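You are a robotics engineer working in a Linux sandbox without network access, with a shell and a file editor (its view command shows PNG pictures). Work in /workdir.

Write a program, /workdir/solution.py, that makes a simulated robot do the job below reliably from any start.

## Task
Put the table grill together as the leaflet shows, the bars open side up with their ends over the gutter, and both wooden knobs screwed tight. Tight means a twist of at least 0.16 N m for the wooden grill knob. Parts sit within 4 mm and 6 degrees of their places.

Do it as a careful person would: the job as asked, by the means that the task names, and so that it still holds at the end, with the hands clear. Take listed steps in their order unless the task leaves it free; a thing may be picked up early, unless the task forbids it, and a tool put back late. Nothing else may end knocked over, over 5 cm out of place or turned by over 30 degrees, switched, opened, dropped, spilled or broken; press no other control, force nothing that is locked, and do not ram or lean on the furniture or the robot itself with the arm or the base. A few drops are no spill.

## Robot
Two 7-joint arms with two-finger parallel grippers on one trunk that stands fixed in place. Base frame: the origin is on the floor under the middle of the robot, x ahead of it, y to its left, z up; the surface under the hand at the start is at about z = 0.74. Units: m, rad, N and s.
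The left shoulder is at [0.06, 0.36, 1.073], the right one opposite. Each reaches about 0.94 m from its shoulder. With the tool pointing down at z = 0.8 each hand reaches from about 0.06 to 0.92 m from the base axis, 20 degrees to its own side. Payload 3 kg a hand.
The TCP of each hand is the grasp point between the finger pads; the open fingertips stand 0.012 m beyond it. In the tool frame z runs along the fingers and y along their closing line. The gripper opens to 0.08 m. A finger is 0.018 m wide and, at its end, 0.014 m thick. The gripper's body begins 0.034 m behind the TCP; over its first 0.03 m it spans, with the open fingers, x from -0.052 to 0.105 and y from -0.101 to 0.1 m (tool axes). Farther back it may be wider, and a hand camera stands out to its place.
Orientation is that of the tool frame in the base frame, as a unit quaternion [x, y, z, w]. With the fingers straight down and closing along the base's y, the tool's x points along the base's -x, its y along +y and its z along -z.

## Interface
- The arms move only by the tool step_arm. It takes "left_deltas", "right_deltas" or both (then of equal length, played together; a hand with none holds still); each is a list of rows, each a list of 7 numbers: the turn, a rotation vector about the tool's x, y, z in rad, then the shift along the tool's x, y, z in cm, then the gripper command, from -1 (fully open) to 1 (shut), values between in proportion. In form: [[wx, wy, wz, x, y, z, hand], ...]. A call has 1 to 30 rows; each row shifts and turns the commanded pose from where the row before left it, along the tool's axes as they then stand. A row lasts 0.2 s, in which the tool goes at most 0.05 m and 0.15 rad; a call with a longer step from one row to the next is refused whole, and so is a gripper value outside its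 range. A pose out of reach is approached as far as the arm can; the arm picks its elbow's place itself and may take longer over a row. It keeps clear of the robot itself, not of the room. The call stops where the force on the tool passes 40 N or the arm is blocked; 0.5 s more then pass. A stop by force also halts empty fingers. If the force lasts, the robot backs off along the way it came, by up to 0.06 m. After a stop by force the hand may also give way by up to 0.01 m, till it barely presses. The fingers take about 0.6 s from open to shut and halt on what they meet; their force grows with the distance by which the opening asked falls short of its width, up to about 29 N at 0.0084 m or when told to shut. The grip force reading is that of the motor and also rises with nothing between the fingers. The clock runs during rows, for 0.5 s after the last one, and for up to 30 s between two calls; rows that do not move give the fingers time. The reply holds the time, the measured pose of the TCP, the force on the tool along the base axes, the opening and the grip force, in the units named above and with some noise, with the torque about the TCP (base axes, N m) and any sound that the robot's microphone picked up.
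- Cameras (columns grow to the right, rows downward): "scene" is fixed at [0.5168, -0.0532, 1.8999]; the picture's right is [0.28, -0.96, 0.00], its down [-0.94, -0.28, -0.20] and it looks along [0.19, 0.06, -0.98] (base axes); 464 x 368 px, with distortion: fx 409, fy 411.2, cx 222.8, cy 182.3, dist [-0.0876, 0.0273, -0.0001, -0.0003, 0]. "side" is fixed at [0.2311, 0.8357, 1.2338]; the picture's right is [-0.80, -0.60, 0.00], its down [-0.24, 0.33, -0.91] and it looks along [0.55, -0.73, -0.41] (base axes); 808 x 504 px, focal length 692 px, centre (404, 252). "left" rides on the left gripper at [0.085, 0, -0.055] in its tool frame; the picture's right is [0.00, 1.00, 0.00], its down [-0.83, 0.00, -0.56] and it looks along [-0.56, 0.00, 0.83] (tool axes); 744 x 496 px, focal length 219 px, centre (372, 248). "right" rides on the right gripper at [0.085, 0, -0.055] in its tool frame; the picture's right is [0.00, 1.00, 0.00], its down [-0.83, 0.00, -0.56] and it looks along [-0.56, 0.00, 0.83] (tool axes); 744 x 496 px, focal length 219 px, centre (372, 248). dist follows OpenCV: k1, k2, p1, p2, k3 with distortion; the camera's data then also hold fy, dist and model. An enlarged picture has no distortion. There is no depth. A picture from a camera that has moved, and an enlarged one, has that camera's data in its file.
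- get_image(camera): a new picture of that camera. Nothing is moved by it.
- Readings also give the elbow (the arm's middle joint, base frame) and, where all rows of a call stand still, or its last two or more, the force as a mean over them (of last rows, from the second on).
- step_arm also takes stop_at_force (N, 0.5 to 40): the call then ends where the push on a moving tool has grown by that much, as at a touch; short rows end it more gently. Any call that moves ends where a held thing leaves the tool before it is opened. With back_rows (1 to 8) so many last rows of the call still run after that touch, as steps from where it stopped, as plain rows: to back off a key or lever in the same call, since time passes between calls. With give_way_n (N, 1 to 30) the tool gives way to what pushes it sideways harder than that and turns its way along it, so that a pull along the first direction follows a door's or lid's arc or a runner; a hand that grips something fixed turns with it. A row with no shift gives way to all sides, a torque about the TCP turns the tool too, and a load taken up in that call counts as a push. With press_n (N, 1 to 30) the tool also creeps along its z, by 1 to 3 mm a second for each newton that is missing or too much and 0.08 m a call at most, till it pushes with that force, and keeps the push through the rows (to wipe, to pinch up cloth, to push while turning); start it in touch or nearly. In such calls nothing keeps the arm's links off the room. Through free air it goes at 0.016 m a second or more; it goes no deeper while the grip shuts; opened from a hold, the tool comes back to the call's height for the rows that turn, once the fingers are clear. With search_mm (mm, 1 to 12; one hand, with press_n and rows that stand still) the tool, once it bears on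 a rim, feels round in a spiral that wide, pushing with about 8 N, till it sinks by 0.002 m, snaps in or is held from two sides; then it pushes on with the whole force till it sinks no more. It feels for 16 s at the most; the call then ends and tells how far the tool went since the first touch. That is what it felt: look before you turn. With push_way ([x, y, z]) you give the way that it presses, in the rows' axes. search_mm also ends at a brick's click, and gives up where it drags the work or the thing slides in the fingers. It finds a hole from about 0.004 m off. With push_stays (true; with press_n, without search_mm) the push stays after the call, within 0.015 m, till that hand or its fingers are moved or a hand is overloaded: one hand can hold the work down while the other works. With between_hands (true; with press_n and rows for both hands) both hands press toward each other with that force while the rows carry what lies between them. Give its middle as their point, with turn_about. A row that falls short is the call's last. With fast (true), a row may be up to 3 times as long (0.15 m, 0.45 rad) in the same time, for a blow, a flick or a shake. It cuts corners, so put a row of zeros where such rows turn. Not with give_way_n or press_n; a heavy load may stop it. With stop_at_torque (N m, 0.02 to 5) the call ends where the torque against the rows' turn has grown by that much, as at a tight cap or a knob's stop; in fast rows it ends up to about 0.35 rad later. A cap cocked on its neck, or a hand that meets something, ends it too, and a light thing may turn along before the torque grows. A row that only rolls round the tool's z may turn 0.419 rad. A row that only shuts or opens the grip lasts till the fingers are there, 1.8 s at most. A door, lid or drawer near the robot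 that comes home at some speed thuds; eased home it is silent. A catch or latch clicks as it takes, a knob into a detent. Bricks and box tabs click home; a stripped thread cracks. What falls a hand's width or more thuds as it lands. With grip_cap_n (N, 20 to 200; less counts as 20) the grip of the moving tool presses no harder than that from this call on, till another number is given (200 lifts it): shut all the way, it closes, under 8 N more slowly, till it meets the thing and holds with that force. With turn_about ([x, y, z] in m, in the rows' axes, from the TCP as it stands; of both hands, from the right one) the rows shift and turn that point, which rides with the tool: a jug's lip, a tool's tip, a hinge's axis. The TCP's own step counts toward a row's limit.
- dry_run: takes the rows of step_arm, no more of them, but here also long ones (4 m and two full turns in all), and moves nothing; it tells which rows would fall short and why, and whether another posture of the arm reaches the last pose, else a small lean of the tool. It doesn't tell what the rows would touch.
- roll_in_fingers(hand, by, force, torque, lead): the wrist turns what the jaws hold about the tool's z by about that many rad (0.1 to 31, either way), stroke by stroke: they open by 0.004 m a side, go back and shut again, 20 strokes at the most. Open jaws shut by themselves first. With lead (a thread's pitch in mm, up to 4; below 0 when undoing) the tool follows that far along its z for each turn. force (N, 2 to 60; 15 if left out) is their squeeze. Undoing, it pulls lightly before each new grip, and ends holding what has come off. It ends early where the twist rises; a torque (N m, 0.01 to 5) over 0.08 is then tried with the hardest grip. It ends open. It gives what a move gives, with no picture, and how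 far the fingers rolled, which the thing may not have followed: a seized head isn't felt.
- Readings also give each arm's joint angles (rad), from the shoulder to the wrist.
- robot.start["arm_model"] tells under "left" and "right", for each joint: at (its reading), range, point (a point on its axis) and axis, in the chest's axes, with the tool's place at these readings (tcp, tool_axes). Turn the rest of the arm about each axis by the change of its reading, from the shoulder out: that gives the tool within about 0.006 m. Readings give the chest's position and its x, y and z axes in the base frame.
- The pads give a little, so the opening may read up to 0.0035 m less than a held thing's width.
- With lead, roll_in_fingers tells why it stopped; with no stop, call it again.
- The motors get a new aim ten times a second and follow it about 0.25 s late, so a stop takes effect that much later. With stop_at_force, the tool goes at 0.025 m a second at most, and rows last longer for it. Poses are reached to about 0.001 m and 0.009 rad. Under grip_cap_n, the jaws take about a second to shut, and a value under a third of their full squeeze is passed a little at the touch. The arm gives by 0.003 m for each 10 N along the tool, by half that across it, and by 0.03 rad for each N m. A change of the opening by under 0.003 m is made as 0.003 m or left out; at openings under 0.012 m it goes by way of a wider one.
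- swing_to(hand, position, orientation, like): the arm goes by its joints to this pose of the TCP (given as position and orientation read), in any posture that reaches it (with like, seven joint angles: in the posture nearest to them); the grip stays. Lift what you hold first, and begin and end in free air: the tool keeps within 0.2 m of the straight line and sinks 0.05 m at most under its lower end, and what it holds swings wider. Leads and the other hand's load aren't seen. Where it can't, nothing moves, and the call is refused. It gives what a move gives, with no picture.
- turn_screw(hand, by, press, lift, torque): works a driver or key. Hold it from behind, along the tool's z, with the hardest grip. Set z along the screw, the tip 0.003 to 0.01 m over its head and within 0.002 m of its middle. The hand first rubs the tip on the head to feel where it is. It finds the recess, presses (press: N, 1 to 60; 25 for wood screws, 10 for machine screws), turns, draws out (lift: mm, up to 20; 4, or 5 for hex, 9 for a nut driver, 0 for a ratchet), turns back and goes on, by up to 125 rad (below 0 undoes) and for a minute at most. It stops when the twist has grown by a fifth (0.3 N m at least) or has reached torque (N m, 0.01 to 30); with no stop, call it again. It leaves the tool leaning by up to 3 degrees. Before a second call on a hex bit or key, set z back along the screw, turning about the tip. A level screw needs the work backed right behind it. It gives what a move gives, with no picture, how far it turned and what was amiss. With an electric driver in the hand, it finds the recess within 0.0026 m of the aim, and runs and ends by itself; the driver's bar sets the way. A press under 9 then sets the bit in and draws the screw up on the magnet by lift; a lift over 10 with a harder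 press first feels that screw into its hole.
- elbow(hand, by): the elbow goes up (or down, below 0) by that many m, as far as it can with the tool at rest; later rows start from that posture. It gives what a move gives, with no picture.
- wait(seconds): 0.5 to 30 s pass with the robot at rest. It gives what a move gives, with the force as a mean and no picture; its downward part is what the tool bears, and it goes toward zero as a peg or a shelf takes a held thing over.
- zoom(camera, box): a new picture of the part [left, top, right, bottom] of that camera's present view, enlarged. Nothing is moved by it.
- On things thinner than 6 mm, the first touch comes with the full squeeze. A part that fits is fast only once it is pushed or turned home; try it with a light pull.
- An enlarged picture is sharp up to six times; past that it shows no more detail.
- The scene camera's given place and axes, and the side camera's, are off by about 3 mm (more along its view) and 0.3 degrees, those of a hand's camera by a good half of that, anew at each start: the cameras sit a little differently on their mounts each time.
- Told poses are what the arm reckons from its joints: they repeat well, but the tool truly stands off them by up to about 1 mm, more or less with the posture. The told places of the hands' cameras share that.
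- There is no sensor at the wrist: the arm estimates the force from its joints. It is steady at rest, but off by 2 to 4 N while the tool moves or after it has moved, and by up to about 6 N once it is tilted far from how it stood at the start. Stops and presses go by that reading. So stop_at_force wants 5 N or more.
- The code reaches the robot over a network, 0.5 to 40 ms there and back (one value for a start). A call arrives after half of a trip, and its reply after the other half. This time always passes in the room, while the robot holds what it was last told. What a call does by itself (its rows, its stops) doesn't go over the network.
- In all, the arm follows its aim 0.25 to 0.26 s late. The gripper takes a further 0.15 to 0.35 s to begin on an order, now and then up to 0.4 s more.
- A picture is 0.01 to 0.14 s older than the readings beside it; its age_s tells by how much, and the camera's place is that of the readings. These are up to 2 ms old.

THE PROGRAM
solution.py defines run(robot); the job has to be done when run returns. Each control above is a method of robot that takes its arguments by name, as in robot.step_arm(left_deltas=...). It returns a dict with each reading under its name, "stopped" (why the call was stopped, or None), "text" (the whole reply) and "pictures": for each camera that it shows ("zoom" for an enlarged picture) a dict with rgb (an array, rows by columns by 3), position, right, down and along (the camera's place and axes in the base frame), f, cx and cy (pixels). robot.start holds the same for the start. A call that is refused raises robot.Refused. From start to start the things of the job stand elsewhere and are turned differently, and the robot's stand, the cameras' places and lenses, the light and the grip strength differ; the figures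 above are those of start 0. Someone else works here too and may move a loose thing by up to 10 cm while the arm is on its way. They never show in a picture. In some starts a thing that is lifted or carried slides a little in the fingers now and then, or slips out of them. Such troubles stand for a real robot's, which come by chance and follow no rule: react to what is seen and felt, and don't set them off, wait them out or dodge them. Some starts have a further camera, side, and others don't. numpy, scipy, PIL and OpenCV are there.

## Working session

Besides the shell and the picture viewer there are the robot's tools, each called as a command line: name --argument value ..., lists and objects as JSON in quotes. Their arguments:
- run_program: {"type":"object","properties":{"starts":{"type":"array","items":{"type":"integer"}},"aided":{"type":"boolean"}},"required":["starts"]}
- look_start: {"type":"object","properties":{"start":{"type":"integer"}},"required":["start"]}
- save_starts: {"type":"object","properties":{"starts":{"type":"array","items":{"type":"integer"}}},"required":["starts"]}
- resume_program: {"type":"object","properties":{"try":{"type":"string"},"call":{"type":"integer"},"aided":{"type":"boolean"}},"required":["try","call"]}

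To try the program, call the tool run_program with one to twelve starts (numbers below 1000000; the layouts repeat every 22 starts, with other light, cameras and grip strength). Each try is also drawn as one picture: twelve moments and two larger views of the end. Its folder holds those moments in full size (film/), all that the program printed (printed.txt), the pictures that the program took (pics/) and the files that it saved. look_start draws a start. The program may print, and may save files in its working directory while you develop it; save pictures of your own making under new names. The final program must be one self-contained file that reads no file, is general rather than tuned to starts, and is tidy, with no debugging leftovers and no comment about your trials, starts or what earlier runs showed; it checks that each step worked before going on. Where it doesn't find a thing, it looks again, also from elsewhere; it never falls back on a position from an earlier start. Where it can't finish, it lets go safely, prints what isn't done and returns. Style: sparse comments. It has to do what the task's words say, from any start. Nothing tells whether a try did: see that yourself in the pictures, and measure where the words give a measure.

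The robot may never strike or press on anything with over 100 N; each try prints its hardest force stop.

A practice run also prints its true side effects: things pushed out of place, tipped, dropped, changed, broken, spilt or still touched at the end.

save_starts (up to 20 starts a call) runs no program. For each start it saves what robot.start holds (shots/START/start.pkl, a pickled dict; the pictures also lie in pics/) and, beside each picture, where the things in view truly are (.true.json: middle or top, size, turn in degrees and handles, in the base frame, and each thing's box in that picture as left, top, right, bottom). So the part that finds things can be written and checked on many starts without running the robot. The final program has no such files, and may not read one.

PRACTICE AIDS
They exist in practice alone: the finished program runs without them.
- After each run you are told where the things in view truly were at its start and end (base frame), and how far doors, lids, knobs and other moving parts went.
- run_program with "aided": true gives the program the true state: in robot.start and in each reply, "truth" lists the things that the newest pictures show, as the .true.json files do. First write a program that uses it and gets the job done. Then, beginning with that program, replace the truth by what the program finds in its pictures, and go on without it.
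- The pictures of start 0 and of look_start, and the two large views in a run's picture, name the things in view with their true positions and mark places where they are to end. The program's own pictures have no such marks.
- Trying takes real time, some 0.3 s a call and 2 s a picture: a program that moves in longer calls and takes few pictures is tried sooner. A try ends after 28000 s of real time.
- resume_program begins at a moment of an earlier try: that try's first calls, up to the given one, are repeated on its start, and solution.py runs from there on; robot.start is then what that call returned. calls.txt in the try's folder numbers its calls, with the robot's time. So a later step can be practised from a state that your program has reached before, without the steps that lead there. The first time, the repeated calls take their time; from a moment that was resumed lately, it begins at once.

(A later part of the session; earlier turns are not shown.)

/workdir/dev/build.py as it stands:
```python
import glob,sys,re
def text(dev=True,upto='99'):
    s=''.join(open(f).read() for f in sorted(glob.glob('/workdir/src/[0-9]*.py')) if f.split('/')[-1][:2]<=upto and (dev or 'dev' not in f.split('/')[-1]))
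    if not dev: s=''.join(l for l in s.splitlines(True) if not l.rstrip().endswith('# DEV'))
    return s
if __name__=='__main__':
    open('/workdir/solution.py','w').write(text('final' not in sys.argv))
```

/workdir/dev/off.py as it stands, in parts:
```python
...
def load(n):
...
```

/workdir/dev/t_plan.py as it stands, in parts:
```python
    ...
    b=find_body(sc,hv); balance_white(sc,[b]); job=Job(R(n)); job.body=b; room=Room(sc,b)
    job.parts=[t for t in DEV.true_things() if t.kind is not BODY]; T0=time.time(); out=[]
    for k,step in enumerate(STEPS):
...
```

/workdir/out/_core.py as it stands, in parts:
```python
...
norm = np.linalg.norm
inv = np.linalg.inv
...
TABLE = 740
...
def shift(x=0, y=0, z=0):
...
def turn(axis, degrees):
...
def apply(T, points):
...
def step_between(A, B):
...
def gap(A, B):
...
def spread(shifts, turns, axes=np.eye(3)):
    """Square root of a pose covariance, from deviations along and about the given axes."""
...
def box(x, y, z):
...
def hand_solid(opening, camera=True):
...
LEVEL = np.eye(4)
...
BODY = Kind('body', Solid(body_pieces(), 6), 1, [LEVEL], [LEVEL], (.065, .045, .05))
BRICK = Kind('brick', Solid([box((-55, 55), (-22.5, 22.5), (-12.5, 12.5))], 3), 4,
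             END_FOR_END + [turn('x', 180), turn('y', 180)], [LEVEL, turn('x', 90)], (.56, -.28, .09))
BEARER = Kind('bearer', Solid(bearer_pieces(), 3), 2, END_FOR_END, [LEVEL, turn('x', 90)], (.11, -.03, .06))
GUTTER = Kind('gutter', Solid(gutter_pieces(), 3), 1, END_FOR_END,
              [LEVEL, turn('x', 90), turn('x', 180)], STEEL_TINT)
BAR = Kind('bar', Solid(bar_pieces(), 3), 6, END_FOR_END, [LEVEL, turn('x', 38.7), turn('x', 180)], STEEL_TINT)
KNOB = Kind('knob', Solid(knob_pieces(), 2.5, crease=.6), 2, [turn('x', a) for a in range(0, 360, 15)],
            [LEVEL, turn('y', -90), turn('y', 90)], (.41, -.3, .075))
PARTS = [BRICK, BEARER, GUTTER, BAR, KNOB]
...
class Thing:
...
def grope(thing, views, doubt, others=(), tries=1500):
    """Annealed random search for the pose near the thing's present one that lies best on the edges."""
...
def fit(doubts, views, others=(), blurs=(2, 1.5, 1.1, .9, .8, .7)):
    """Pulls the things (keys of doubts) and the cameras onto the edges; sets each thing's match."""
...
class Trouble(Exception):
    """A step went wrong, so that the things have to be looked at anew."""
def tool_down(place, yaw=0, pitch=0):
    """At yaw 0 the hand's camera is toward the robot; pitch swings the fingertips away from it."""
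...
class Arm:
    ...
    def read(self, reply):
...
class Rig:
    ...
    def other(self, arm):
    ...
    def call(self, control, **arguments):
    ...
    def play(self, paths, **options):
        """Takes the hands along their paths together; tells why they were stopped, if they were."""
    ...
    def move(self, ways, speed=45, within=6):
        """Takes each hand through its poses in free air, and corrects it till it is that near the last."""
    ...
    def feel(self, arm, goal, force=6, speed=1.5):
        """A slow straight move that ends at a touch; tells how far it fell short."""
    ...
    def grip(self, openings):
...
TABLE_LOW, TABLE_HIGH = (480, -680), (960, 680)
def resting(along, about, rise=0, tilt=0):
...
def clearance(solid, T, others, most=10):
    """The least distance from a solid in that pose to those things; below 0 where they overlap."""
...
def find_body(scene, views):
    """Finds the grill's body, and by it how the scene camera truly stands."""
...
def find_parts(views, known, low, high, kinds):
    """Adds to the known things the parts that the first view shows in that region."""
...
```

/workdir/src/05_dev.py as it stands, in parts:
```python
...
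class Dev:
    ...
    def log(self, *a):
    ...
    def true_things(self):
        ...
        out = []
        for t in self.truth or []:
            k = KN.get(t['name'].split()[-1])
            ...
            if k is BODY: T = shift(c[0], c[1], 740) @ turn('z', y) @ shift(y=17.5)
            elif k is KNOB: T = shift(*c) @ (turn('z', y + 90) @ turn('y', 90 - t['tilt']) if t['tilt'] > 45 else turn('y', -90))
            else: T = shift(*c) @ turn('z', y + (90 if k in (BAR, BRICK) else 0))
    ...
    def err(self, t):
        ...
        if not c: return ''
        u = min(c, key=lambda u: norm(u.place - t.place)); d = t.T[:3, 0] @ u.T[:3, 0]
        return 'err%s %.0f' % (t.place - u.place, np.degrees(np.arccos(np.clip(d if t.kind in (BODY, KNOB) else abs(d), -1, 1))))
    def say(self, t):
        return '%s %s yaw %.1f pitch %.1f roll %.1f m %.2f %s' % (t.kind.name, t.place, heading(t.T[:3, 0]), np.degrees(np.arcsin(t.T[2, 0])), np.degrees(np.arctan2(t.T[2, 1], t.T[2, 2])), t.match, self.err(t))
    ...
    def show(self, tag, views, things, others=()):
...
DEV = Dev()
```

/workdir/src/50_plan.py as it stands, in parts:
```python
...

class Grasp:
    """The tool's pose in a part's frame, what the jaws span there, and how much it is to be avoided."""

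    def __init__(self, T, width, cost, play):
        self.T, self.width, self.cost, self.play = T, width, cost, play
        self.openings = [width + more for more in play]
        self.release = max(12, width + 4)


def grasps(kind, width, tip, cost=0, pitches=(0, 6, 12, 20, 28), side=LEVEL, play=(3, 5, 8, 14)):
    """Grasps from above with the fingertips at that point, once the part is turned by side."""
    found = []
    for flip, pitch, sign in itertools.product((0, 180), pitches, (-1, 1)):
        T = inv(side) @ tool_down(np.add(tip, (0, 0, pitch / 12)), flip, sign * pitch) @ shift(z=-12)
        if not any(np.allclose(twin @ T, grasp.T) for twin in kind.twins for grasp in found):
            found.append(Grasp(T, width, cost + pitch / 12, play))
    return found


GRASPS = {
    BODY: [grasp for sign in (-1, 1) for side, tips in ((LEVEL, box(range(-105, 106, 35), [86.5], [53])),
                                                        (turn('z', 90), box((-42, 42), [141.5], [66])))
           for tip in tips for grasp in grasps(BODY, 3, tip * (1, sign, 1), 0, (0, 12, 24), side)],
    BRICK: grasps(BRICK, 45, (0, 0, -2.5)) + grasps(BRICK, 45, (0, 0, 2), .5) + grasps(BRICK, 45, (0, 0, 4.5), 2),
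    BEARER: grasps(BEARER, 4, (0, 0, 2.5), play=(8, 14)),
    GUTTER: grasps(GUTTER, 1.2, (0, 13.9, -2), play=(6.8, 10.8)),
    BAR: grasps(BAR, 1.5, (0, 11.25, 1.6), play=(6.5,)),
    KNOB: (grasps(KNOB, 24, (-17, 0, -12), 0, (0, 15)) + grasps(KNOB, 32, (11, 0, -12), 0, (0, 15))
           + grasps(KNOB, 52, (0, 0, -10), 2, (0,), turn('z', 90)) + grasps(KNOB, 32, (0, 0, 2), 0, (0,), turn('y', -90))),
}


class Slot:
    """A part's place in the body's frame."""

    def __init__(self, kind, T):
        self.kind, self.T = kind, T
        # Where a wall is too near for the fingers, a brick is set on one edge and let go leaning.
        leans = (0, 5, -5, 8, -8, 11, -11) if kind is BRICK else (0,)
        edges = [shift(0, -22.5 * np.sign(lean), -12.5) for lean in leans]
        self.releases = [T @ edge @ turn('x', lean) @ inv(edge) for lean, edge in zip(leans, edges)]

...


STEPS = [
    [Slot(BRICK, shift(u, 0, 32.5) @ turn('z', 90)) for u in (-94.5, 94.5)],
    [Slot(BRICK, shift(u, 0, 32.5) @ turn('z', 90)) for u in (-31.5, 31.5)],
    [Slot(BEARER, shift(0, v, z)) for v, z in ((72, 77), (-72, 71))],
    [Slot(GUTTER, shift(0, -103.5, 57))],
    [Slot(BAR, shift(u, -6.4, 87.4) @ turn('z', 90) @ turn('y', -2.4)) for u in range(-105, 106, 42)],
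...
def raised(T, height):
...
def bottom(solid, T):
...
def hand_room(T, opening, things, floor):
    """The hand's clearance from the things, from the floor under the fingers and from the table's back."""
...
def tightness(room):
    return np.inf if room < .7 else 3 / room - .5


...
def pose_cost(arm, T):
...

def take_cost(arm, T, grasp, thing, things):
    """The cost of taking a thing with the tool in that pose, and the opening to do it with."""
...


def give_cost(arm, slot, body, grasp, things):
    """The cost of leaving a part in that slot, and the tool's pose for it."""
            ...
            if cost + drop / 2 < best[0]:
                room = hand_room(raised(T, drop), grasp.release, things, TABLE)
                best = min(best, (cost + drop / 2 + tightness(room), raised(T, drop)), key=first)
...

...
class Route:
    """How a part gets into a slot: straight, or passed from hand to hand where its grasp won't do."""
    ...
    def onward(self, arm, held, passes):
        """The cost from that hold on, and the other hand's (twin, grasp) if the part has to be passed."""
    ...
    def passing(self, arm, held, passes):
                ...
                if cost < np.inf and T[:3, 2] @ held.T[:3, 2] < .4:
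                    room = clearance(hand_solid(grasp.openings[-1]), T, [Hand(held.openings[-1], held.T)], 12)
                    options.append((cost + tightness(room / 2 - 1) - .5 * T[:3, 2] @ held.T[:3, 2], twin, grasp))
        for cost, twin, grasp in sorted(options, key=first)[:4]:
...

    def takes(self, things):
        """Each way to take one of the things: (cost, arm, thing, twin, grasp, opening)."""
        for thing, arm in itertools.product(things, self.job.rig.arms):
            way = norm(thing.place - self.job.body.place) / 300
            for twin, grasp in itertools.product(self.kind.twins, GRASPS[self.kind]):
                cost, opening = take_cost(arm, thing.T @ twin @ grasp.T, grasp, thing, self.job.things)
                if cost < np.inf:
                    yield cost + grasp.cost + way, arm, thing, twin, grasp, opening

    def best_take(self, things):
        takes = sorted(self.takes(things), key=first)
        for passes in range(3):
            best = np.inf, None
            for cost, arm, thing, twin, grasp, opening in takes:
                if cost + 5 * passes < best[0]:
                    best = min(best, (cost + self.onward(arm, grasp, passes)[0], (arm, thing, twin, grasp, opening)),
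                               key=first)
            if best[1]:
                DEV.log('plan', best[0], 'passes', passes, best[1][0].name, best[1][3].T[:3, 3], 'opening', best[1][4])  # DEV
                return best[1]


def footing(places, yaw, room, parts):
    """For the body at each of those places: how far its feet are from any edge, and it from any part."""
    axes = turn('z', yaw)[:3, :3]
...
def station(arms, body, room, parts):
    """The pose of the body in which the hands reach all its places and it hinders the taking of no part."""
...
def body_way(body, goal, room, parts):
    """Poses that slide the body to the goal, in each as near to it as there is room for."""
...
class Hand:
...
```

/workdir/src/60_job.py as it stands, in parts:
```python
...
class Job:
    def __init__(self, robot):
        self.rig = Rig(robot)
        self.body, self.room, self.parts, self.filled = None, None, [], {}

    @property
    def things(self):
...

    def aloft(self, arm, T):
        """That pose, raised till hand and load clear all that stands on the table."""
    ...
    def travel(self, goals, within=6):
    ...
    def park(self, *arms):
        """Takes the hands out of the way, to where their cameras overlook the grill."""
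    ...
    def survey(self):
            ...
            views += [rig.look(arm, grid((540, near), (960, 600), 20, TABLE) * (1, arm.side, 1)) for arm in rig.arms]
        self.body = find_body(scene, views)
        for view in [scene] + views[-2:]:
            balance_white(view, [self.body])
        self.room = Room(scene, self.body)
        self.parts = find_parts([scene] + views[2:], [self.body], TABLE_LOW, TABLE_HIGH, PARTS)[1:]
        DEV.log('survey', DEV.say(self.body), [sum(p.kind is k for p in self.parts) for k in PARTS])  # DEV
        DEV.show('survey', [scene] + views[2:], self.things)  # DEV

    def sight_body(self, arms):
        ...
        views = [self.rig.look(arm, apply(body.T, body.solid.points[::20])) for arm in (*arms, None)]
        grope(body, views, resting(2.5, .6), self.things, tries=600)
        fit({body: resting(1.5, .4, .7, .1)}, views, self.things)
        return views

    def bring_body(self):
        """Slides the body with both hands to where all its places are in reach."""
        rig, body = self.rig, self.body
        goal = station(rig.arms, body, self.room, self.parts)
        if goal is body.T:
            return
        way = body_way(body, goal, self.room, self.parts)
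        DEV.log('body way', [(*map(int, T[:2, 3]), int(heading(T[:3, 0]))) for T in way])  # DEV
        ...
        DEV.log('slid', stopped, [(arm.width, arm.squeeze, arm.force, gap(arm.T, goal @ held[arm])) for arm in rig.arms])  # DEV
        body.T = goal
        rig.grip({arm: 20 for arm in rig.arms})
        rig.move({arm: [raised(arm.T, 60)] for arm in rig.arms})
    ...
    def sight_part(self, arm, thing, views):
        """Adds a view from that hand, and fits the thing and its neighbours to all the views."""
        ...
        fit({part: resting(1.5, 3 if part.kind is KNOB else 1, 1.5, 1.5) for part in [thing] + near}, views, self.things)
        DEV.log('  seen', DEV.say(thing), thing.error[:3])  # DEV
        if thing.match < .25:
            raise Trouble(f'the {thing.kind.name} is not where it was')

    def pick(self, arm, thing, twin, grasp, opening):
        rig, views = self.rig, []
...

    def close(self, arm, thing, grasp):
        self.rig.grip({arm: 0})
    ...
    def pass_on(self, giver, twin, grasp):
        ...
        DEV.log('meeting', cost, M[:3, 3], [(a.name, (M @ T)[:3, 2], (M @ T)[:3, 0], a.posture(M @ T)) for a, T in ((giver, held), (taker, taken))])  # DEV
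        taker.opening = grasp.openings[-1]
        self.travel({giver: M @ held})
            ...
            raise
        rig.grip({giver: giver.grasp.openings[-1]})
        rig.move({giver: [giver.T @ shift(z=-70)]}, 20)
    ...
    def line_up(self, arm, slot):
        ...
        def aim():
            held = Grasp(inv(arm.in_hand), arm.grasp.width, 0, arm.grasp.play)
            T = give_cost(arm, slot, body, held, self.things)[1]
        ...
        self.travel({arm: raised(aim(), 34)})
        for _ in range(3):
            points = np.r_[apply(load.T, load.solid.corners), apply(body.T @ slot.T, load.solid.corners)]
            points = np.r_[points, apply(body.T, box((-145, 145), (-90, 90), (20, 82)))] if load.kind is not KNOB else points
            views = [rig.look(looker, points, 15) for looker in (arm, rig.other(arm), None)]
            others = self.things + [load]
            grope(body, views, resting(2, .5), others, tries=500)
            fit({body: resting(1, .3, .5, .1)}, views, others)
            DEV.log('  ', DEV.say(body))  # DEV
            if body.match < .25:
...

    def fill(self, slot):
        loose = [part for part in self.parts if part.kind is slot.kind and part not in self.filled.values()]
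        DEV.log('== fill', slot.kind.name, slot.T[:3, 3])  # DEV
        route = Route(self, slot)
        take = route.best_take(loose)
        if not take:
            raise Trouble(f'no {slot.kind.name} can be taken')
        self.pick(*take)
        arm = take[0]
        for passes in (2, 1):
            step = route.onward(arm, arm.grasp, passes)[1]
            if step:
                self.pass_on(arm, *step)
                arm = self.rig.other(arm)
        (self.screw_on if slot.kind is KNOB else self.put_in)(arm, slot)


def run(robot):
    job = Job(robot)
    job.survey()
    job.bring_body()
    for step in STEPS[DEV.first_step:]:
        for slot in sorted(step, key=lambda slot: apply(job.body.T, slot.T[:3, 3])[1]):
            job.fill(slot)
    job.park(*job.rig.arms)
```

View /workdir/dev/m.jpg

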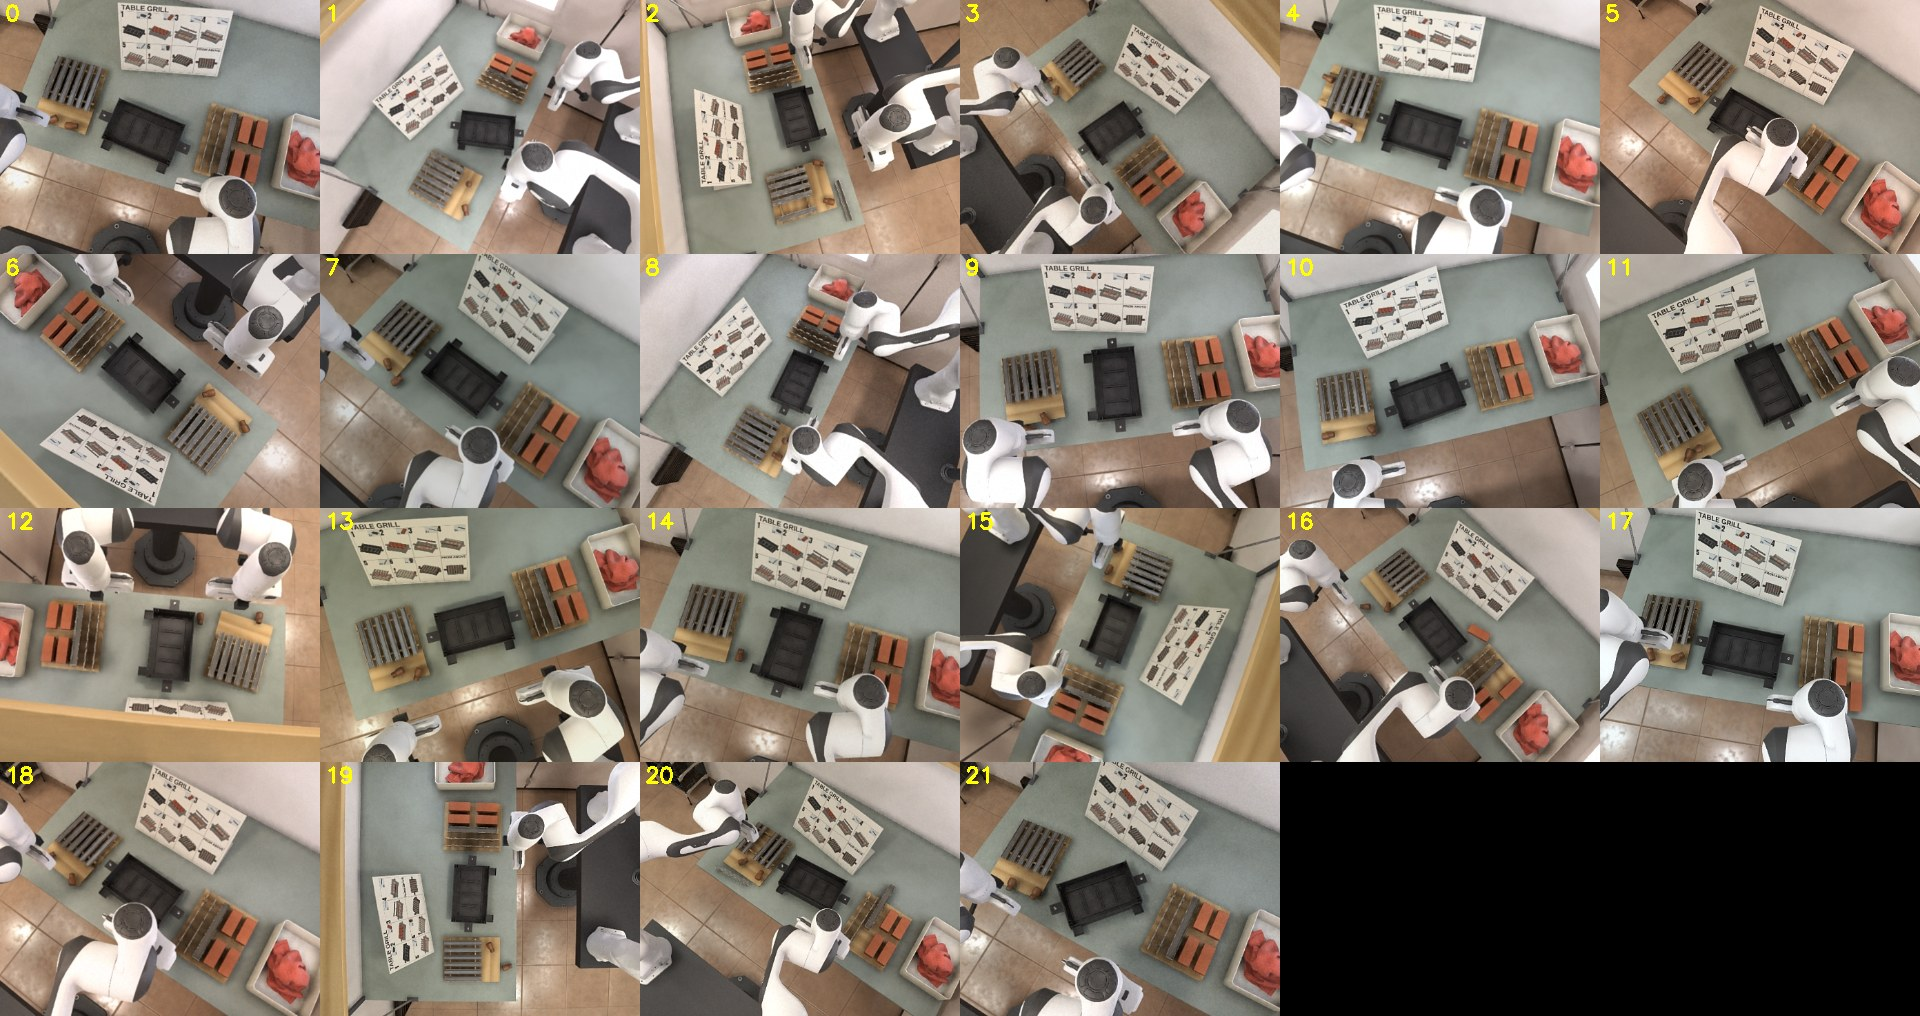

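```bash
cd /workdir && python3 - <<'E'
p='src/50_plan.py'; s=open(p).read()
a=s.index('class Grasp:'); b=s.index('class Slot:')
s=s[:a]+'''class Grasp:
    """The tool's pose in a part's frame, what the jaws span there, and how much it is to be avoided.

    gaps are the ways to come down on the part: the room left beside it for the one finger and the other.
    """

    def __init__(self, T, width, cost, gaps):
        self.T, self.width, self.cost, self.gaps = T, width, cost, gaps
        self.wide = width + 2 * max(map(min, gaps))
        self.release = max(12, width + 4)


SNUG = [(1.5, 1.5), (2.5, 2.5), (4, 4), (7, 7)]
LOPSIDED = SNUG + [pair[::way] for pair in ((1.5, 2.5), (1.5, 4.5), (2.5, 32.5)) for way in (1, -1)]


def grasps(kind, width, tip, cost=0, pitches=(0, 6, 12, 20, 28), side=LEVEL, gaps=SNUG):
    """Grasps from above with the fingertips at that point, once the part is turned by side."""
    found = []
    for flip, pitch, sign in itertools.product((0, 180), pitches, (-1, 1)):
        T = inv(side) @ tool_down(np.add(tip, (0, 0, pitch / 12)), flip, sign * pitch) @ shift(z=-12)
        if not any(np.allclose(twin @ T, grasp.T) for twin in kind.twins for grasp in found):
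            found.append(Grasp(T, width, cost + pitch / 12, gaps))
    return found


GRASPS = {
    BODY: [grasp for sign in (-1, 1) for side, tips in ((LEVEL, box(range(-105, 106, 35), [86.5], [53])),
                                                        (turn('z', 90), box((-42, 42), [141.5], [66])))
           for tip in tips for grasp in grasps(BODY, 3, tip * (1, sign, 1), 0, (0, 12, 24), side)],
    BRICK: [grasp for z, cost in ((-2.5, 0), (2, .5), (4.5, 2)) for grasp in grasps(BRICK, 45, (0, 0, z), cost, gaps=LOPSIDED)],
    BEARER: grasps(BEARER, 4, (0, 0, 2.5), gaps=[(4, 4), (7, 7)]),
    GUTTER: grasps(GUTTER, 1.2, (0, 13.9, -2), gaps=[(3.4, 3.4), (5.4, 5.4)]),
    BAR: grasps(BAR, 1.5, (0, 11.25, 1.6), gaps=[(3.25, 3.25)]),
    KNOB: (grasps(KNOB, 24, (-17, 0, -12), 0, (0, 15)) + grasps(KNOB, 32, (11, 0, -12), 0, (0, 15))
           + grasps(KNOB, 52, (0, 0, -10), 2, (0,), turn('z', 90)) + grasps(KNOB, 32, (0, 0, 2), 0, (0,), turn('y', -90))),
}


'''+s[b:]
s=s.replace("return np.inf if room < .7 else 3 / room - .5","return np.inf if room < -.3 else 3 / max(room, .7) - .5 + 4 * max(0, .7 - room)")
a=s.index('def take_cost'); b=s.index('def give_cost')
s=s[:a]+'''def take_cost(arm, thing, grasp, things, ground):
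    """The cost of taking a thing so, and the tool's pose and opening to do it with."""
    best, base = (np.inf, None, None), pose_cost(arm, thing.T @ grasp.T) + grasp.cost
    if base < np.inf:
        others = [other for other in things if other is not thing]
        floor = bottom(thing.solid, thing.T)
        for a, b in grasp.gaps[::-1]:
            T, opening = thing.T @ grasp.T @ shift(y=(a - b) / 2), grasp.width + a + b
            # Beyond the ground that the parts stand on there may be taller things.
            overhang = max(0, (apply(T, box([0], (-101, 101), [-34]))[:, :2] @ ground[:, :2].T + ground[:, 2]).max())
            cost = base + abs(a - b) / 40 + overhang / (8 if thing.kind is BRICK else 80)
            if cost + tightness(min(a, b) + .5) < best[0]:
                cost += tightness(min(hand_room(T, opening, others, floor), min(a, b) + .5))
                best = min(best, (cost, T, opening), key=first)
    return best


'''+s[b:]
s=s.replace("room = hand_room(raised(T, drop), grasp.release, things, TABLE)","room = hand_room(raised(T, drop), grasp.release - 2, things, TABLE)")
s=s.replace("room = clearance(hand_solid(grasp.openings[-1]), T, [Hand(held.openings[-1], held.T)], 12)","room = clearance(hand_solid(grasp.wide), T, [Hand(held.wide, held.T)], 12)")
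s=s.replace("tightness(room / 2 - 1) - .5","tightness(room / 2 - 2) - .5")
a=s.index('    def takes('); b=s.index('def footing')
s=s[:a]+'''    def takes(self, things):
        """Each way to take one of the things: (cost, arm, thing, twin, grasp)."""
        job = self.job
        for thing, arm in itertools.product(things, job.rig.arms):
            way, lying = norm(thing.place - job.body.place) / 300, thing.T
            others = [other for other in job.things if other is not thing]
            for twin, grasp in itertools.product(self.kind.twins, GRASPS[self.kind]):
                cost = take_cost(arm, Thing(self.kind, lying @ twin), grasp, others, job.ground)[0]
                if cost < np.inf:
                    yield cost + way + job.misgiving(lying @ twin @ grasp.T), arm, thing, twin, grasp

    def best_take(self, things):
        takes = sorted(self.takes(things), key=first)
        for passes in range(3):
            best = np.inf, None
            for cost, arm, thing, twin, grasp in takes:
                if cost + 5 * passes < best[0]:
                    best = min(best, (cost + self.onward(arm, grasp, passes)[0], (arm, thing, twin, grasp)), key=first)
            if best[1]:
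                DEV.log('plan', best[0], 'passes', passes, best[1][0].name, best[1][1].place, best[1][3].T[:3, 3], best[1][3].T[:3, 2])  # DEV
                return best[1]


'''+s[b:]
open(p,'w').write(s)

p='src/60_job.py'; s=open(p).read()
s=s.replace("""        self.body, self.room, self.parts, self.filled = None, None, [], {}
""","""        self.body, self.room, self.ground, self.parts, self.filled, self.failed = None, None, None, [], {}, []
""")
s=s.replace("""    def aloft(self""","""    def misgiving(self, T):
        \"\"\"How much speaks against a tool pose for being like those in which a grasp has failed.\"\"\"
        return sum(6 * np.exp(-np.hypot(*np.divide(gap(T, other), (8, 15))) ** 2) for other in self.failed)

    def aloft(self""")
s=s.replace("""        self.body = find_body(scene, views)
""","""        body = find_body(scene, views)
        for thing in self.filled.values():
            thing.T = body.T @ inv(self.body.T) @ thing.T
        self.body = body
""")
s=s.replace("""        self.parts = find_parts([scene] + views[2:], [self.body], TABLE_LOW, TABLE_HIGH, PARTS)[1:]
""","""        known = [body, *self.filled.values(), *(arm.load for arm in rig.arms if arm.load)]
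        self.parts = find_parts([scene] + views[2:], known, TABLE_LOW, TABLE_HIGH, PARTS)[1:]
        if self.ground is None:
            self.ground = ConvexHull(np.vstack([apply(thing.T, thing.solid.corners)[:, :2] for thing in self.things])).equations
""")
s=s.replace("""        DEV.show('survey', [scene]""","""        DEV.log(*[DEV.say(p) + '\\n' for p in self.parts if p not in known and DEV.off(p)])  # DEV
        DEV.show('survey', [scene]""")
s=s.replace("""        DEV.log('  seen', DEV.say(thing), thing.error[:3])  # DEV
        if thing.match < .25:
""","""        fit({thing: spread(0, 0)}, views[-1:], self.things, blurs=[.7])
        DEV.log('  seen', DEV.say(thing))  # DEV
        if thing.match < .3:
""")
a=s.index('    def pick('); b=s.index('    def close(')
s=s[:a]+'''    def pick(self, arm, thing, twin, grasp):
        rig, views = self.rig, []
        thing.T = thing.T @ twin

        def aim():
            _, T, opening = take_cost(arm, thing, grasp, self.things, self.ground)
            if T is None:
                self.failed.append(thing.T @ grasp.T)
                raise Trouble(f'there is no room to take the {thing.kind.name} so')
            arm.opening = opening
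            return T

        self.park(rig.other(arm))
        self.travel({arm: raised(aim(), 110)})
        self.sight_part(arm, thing, views)
        rig.move({arm: [raised(aim(), 40)]})
        self.sight_part(arm, thing, views)
        DEV.show('pick', views, [thing], self.things)  # DEV
        T = aim()
        rig.move({arm: [raised(T, 22)]}, within=.7)
        short = rig.feel(arm, T, 7, 2.5)
        DEV.log('  down', short, step_between(T, arm.T)[:3], arm.force, arm.width)  # DEV
        self.failed.append(thing.T @ grasp.T)
        if short > 3:
            raise Trouble(f'the fingers did not get round the {thing.kind.name}')
        self.close(arm, thing, grasp)
        self.failed.pop()
        rig.move({arm: [raised(arm.T, 30)]}, 15)

'''+s[b:]
s=s.replace("taker.opening = grasp.openings[-1]","taker.opening = grasp.wide").replace("giver.grasp.openings[-1]","giver.grasp.wide").replace("arm.grasp.play","arm.grasp.gaps")
a=s.index('        for _ in range(3):\n            reply = rig.call(\'roll'); b=s.index('    def fill(')
s=s[:a]+'''        for _ in range(5):
            reply = rig.call('roll_in_fingers', hand=arm.name, by=31, force=15, torque=.25, lead=1.25)
            DEV.log('  rolled', step_between(T, arm.T)[:3], arm.force, arm.width, arm.roll, {k: v for k, v in reply.items() if not k.startswith(('left', 'right', 'chest', 'text', 'truth'))})  # DEV
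            if reply['stopped']:
                break
        arm.opening, arm.load = 50, None
        rig.grip({arm: 50})
        load.T = self.body.T @ slot.T
        rig.move({arm: [raised(arm.T, 60)]}, 20)
        self.filled[slot] = load

'''+s[b:]
a=s.index('    def fill(')
s=s[:a]+'''    def fill(self, slot):
        DEV.log('== fill', slot.kind.name, slot.T[:3, 3])  # DEV
        route = Route(self, slot)
        arm = next((arm for arm in self.rig.arms if arm.load), None)
        if not arm:
            take = route.best_take([part for part in self.loose if part.kind is slot.kind])
            if not take:
                raise Trouble(f'no {slot.kind.name} can be taken')
            self.pick(*take)
            arm = take[0]
        for passes in (2, 1):
            step = route.onward(arm, arm.grasp, passes)[1]
            if step:
                self.pass_on(arm, *step)
                arm = self.rig.other(arm)
        (self.screw_on if slot.kind is KNOB else self.put_in)(arm, slot)

    @property
    def loose(self):
        return [part for part in self.parts if part in self.things and part not in self.filled.values()]

    def withdraw(self):
        """Takes the hands up and away from whatever they were at."""
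        rig = self.rig
        rig.play({arm: [arm.T] for arm in rig.arms})
        for arm in rig.arms:
            if arm.load and abs(arm.width - arm.grasp.width) > 4 or arm.width < .5:
                arm.load = None
            if not arm.load and arm.opening == 0:
                rig.grip({arm: min(80, arm.width + 8)})
        rig.move({arm: [self.aloft(arm, arm.T)] for arm in rig.arms}, 15)

    def work(self):
        self.survey()
        for number, step in enumerate(STEPS):
            slots = [slot for slot in step if slot not in self.filled]
            if slots and number in (0, 4) and not any(arm.load for arm in self.rig.arms):
                self.bring_body()
            for slot in sorted(slots, key=lambda slot: apply(self.body.T, slot.T[:3, 3])[1]):
                self.fill(slot)
        self.park(*self.rig.arms)


def run(robot):
    job = Job(robot)
    for _ in range(6):
        try:
            return job.work()
        except Trouble as trouble:
            print(trouble)
            DEV.log('!!!!!!!! TROUBLE', trouble)  # DEV
            job.withdraw()
'''
s=s.replace("goal = station(rig.arms, body, self.room, self.parts)","goal = station(rig.arms, body, self.room, self.loose)").replace("way = body_way(body, goal, self.room, self.parts)","way = body_way(body, goal, self.room, self.loose)")
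s=s.replace("""        body.T = goal
""","""        self.shift_body(goal)
""")
s=s.replace("""        grope(body, views, resting(2.5, .6), self.things, tries=600)
        fit({body: resting(1.5, .4, .7, .1)}, views, self.things)
        return views
""","""        self.fit_body(views, self.things)
        return views

    def shift_body(self, T):
        for thing in self.filled.values():
            thing.T = T @ inv(self.body.T) @ thing.T
        self.body.T = T

    def fit_body(self, views, others):
        body = Thing(BODY, self.body.T)
        others = [other for other in others if other is not self.body]
        grope(body, views, resting(2.5, .6), others, tries=600)
        fit({body: resting(1.5, .4, .7, .1)}, views, others)
        self.body.match = body.match
        self.shift_body(body.T)
""")
s=s.replace("""            others = self.things + [load]
            grope(body, views, resting(2, .5), others, tries=500)
            fit({body: resting(1, .3, .5, .1)}, views, others)
""","""            self.fit_body(views, self.things + [load])
""")
open(p,'w').write(s)
p='src/05_dev.py'; s=open(p).read()
s=s.replace("    def say(self, t):","""    def off(self, t):
        c = [norm(u.place - t.place) for u in self.true_things() if u.kind is t.kind]
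        return bool(c) and min(c) > 4
    def say(self, t):""")
s=s.replace("t.T[:3, 0] @ u.T[:3, 0]","t.T[:3, 0] @ u.T[:3, 0]").replace("turn('z', y + 90) @ turn('y', 90 - t['tilt'])","turn('z', y + 180) @ turn('y', 90 - t['tilt'])")
open(p,'w').write(s)
p='dev/t_plan.py'; s=open(p).read()
s=s.replace("T0=time.time(); out=[]","T0=time.time(); out=[]; job.ground=ConvexHull(np.vstack([apply(t.T,t.solid.corners)[:,:2] for t in job.things])).equations")
open(p,'w').write(s)
E
python3 dev/build.py; cd dev; timeout 500 python3 t_plan.py 0 16 17
```

```text
0 (640,50 1s) | r6 r7 | r12 r12 | r2 r2 | r2 (640,50 0s) | l2 l3 l3 l3 l3 l3 | l11* l23** 8s
16 (620,-100 1s) | r7 r13 | r12 NONE | r2 r2 | r2 (620,-100 0s) | l2 l3 l3 l3 l3 l3 | l11* r12* 6s
17 (670,-20 1s) | r7 r8 | r11 r13 | r2 r2 | r2 (670,-20 0s) | l2 l3 l3 l3 l4 l3 | l12* l23** 6s
```

run_program --starts '[0,6,13,15]' --aided true

```text
start 0: the program ran to its end; ended at 437 s after 225 calls; force stops 0; side effects: grill brick is still touched; picture: runs/014_start0/film.png
truly, at the start (base frame, m): table grill body middle [0.674, 0.047, 0.781], turned -96.0 degrees; grill bar middle [0.816, 0.495, 0.766], turned -90.0 degrees; grill bar middle [0.815, 0.457, 0.766], turned -90.0 degrees; grill bar middle [0.815, 0.419, 0.766], turned -90.0 degrees; grill bar middle [0.815, 0.381, 0.766], turned -90.0 degrees; grill bar middle [0.815, 0.343, 0.766], turned -90.0 degrees; grill bar middle [0.815, 0.305, 0.766], turned -90.0 degrees; notched bearer middle [0.751, -0.209, 0.766], turned 0.0 degrees; notched bearer middle [0.751, -0.246, 0.766], turned 0.0 degrees; grease gutter middle [0.751, -0.294, 0.762], turned 0.0 degrees; fire brick middle [0.678, -0.348, 0.763], turned -90.0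 degrees; fire brick middle [0.678, -0.412, 0.763], turned -90.0 degrees; fire brick middle [0.822, -0.349, 0.763], turned -90.0 degrees; fire brick middle [0.822, -0.413, 0.763], turned -90.0 degrees; wooden grill knob middle [0.637, 0.431, 0.767], turned 129.0 degrees; wooden grill knob middle [0.637, 0.344, 0.767], turned -73.0 degrees
truly, at the end (base frame, m): table grill body middle [0.614, 0.04, 0.781], turned -90.0 degrees; grill bar middle [0.816, 0.495, 0.766], turned -90.0 degrees; grill bar middle [0.815, 0.457, 0.766], turned -90.0 degrees; grill bar middle [0.815, 0.419, 0.766], turned -90.0 degrees; grill bar middle [0.815, 0.381, 0.766], turned -90.0 degrees; grill bar middle [0.815, 0.343, 0.766], turned -90.0 degrees; grill bar middle [0.815, 0.305, 0.766], turned -90.0 degrees; notched bearer middle [0.751, -0.209, 0.766], turned 0.0 degrees; notched bearer middle [0.751, -0.246, 0.766], turned 0.0 degrees; grease gutter middle [0.751, -0.294, 0.762], turned 0.0 degrees; fire brick middle [0.631, -0.054, 0.772], turned -90.0 degrees; fire brick middle [0.631, 0.01, 0.772], turned -90.0 degrees; fire brick middle [0.631, 0.133, 0.772], turned -90.0 degrees; fire brick middle [0.631, 0.053, 0.844], turned 78.0 degrees; wooden grill knob middle [0.637, 0.431, 0.767], turned 129.0 degrees; wooden grill knob middle [0.637, 0.344, 0.767], turned -73.0 degrees
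the brick is not in the fingers as it should be
a hand did not get to its place
a hand did not get to its place
a hand did not get to its place
a hand did not get to its place
a hand did not get to its place

start 6: the program ran to its end; ended at 273 s after 194 calls; force stops 0; side effects: none; picture: runs/014_start6/film.png
truly, at the start (base frame, m): table grill body middle [0.721, 0.084, 0.781], turned -91.0 degrees; grill bar middle [0.769, 0.534, 0.766], turned -90.0 degrees; grill bar middle [0.769, 0.496, 0.766], turned -90.0 degrees; grill bar middle [0.769, 0.458, 0.766], turned -90.0 degrees; grill bar middle [0.769, 0.42, 0.766], turned -90.0 degrees; grill bar middle [0.769, 0.382, 0.766], turned -90.0 degrees; grill bar middle [0.769, 0.344, 0.766], turned -90.0 degrees; notched bearer middle [0.75, -0.155, 0.766], turned 0.0 degrees; notched bearer middle [0.75, -0.192, 0.766], turned 0.0 degrees; grease gutter middle [0.75, -0.24, 0.762], turned 0.0 degrees; fire brick middle [0.678, -0.294, 0.763], turned -90.0 degrees; fire brick middle [0.678, -0.358, 0.763], turned -90.0 degrees; fire brick middle [0.822, -0.294, 0.763], turned -90.0 degrees; fire brick middle [0.822, -0.358, 0.763], turned -90.0 degrees; wooden grill knob middle [0.624, 0.546, 0.767], turned -115.0 degrees; wooden grill knob middle [0.614, 0.347, 0.767], turned -36.0 degrees
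truly, at the end (base frame, m): table grill body middle [0.604, 0.069, 0.781], turned -90.0 degrees; grill bar middle [0.769, 0.534, 0.766], turned -90.0 degrees; grill bar middle [0.769, 0.496, 0.766], turned -90.0 degrees; grill bar middle [0.769, 0.458, 0.766], turned -90.0 degrees; grill bar middle [0.769, 0.42, 0.766], turned -90.0 degrees; grill bar middle [0.769, 0.382, 0.766], turned -90.0 degrees; grill bar middle [0.769, 0.344, 0.766], turned -90.0 degrees; notched bearer middle [0.75, -0.155, 0.766], turned 0.0 degrees; notched bearer middle [0.75, -0.192, 0.766], turned 0.0 degrees; grease gutter middle [0.75, -0.24, 0.762], turned 0.0 degrees; fire brick middle [0.621, -0.026, 0.772], turned -90.0 degrees; fire brick middle [0.621, 0.038, 0.772], turned -90.0 degrees; fire brick middle [0.622, 0.163, 0.772], turned -90.0 degrees; fire brick middle [0.844, -0.29, 0.763], turned -90.0 degrees; wooden grill knob middle [0.624, 0.546, 0.767], turned -115.0 degrees; wooden grill knob middle [0.614, 0.347, 0.767], turned -36.0 degrees
the brick is not where it was
no brick can be taken
no brick can be taken
no brick can be taken
no brick can be taken
no brick can be taken

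start 13: the program ran to its end; ended at 488 s after 304 calls; force stops 3, the hardest at 42 N; side effects: grill bar is still touched; picture: runs/014_start13/film.png
truly, at the start (base frame, m): table grill body middle [0.76, -0.064, 0.781], turned -94.0 degrees; grill bar middle [0.845, 0.38, 0.766], turned -90.0 degrees; grill bar middle [0.845, 0.342, 0.766], turned -90.0 degrees; grill bar middle [0.845, 0.304, 0.766], turned -90.0 degrees; grill bar middle [0.845, 0.266, 0.766], turned -90.0 degrees; grill bar middle [0.845, 0.228, 0.766], turned -90.0 degrees; grill bar middle [0.845, 0.19, 0.766], turned -90.0 degrees; notched bearer middle [0.8, -0.305, 0.766], turned 0.0 degrees; notched bearer middle [0.8, -0.342, 0.766], turned 0.0 degrees; grease gutter middle [0.8, -0.39, 0.762], turned 0.0 degrees; fire brick middle [0.728, -0.444, 0.763], turned -90.0 degrees; fire brick middle [0.728, -0.508, 0.763], turned -90.0 degrees; fire brick middle [0.872, -0.444, 0.763], turned -90.0 degrees; fire brick middle [0.872, -0.508, 0.763], turned -90.0 degrees; wooden grill knob middle [0.699, 0.285, 0.767], turned 102.0 degrees; wooden grill knob middle [0.669, 0.209, 0.767], turned 143.0 degrees
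truly, at the end (base frame, m): table grill body middle [0.664, -0.031, 0.781], turned -90.0 degrees; grill bar middle [0.845, 0.379, 0.766], turned -90.0 degrees; grill bar middle [0.845, 0.341, 0.766], turned -90.0 degrees; grill bar middle [0.845, 0.304, 0.766], turned -90.0 degrees; grill bar middle [0.845, 0.266, 0.766], turned -90.0 degrees; grill bar middle [0.694, 0.03, 0.922], turned -89.0 degrees; grill bar middle [0.591, 0.378, 0.747], turned -49.0 degrees; notched bearer middle [0.609, -0.03, 0.811], turned 90.0 degrees; notched bearer middle [0.753, -0.031, 0.817], turned 90.0 degrees; grease gutter middle [0.578, -0.03, 0.797], turned 89.0 degrees; fire brick middle [0.681, -0.125, 0.772], turned -90.0 degrees; fire brick middle [0.68, -0.062, 0.772], turned -90.0 degrees; fire brick middle [0.681, 0.062, 0.772], turned -90.0 degrees; fire brick middle [0.681, 0.001, 0.772], turned -90.0 degrees; wooden grill knob middle [0.691, 0.283, 0.767], turned -168.0 degrees; wooden grill knob middle [0.674, 0.216, 0.767], turned 53.0 degrees
a hand did not get to its place
stopped in row 10 (left hand): the force on the tool passed its limit at 40 N (the readings are from after the stop) (hand on the other arm); the commanded pose is now the measured one
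stopped in row 13 (left hand): the held thing left the tool; the commanded pose is now the measured one
a hand did not get to its place
stopped in row 10 (left hand): the force on the tool passed its limit at 42 N (the readings are from after the stop) (hand on the other arm); the commanded pose is now the measured one
stopped in row 10 (right hand): the force on the tool passed its limit at 40 N (the readings are from after the stop) (hand on the other arm); the commanded pose is now the measured one

start 15: the program ran to its end; ended at 289 s after 210 calls; force stops 0; side effects: none; picture: runs/014_start15/film.png
truly, at the start (base frame, m): table grill body middle [0.734, 0.052, 0.781], turned -90.0 degrees; grill bar middle [0.795, 0.48, 0.766], turned -90.0 degrees; grill bar middle [0.795, 0.442, 0.766], turned -90.0 degrees; grill bar middle [0.795, 0.404, 0.766], turned -90.0 degrees; grill bar middle [0.795, 0.366, 0.766], turned -90.0 degrees; grill bar middle [0.795, 0.328, 0.766], turned -90.0 degrees; grill bar middle [0.795, 0.29, 0.766], turned -90.0 degrees; notched bearer middle [0.75, -0.205, 0.766], turned 0.0 degrees; notched bearer middle [0.75, -0.242, 0.766], turned 0.0 degrees; grease gutter middle [0.75, -0.29, 0.762], turned 0.0 degrees; fire brick middle [0.678, -0.344, 0.763], turned -90.0 degrees; fire brick middle [0.678, -0.408, 0.763], turned -90.0 degrees; fire brick middle [0.822, -0.344, 0.763], turned -90.0 degrees; fire brick middle [0.822, -0.408, 0.763], turned -90.0 degrees; wooden grill knob middle [0.613, 0.439, 0.767], turned 44.0 degrees; wooden grill knob middle [0.613, 0.322, 0.767], turned -102.0 degrees
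truly, at the end (base frame, m): table grill body middle [0.624, 0.059, 0.781], turned -90.0 degrees; grill bar middle [0.795, 0.48, 0.766], turned -90.0 degrees; grill bar middle [0.795, 0.442, 0.766], turned -90.0 degrees; grill bar middle [0.795, 0.404, 0.766], turned -90.0 degrees; grill bar middle [0.795, 0.366, 0.766], turned -90.0 degrees; grill bar middle [0.795, 0.328, 0.766], turned -90.0 degrees; grill bar middle [0.795, 0.29, 0.766], turned -90.0 degrees; notched bearer middle [0.75, -0.205, 0.766], turned 0.0 degrees; notched bearer middle [0.75, -0.242, 0.766], turned 0.0 degrees; grease gutter middle [0.75, -0.29, 0.762], turned 0.0 degrees; fire brick middle [0.642, -0.035, 0.772], turned -90.0 degrees; fire brick middle [0.692, -0.342, 0.763], turned -97.0 degrees; fire brick middle [0.641, 0.152, 0.772], turned -90.0 degrees; fire brick middle [0.642, 0.028, 0.772], turned -90.0 degrees; wooden grill knob middle [0.613, 0.439, 0.767], turned 44.0 degrees; wooden grill knob middle [0.613, 0.322, 0.767], turned -102.0 degrees
the brick is not where it was
no brick can be taken
no brick can be taken
no brick can be taken
no brick can be taken
no brick can be taken
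```

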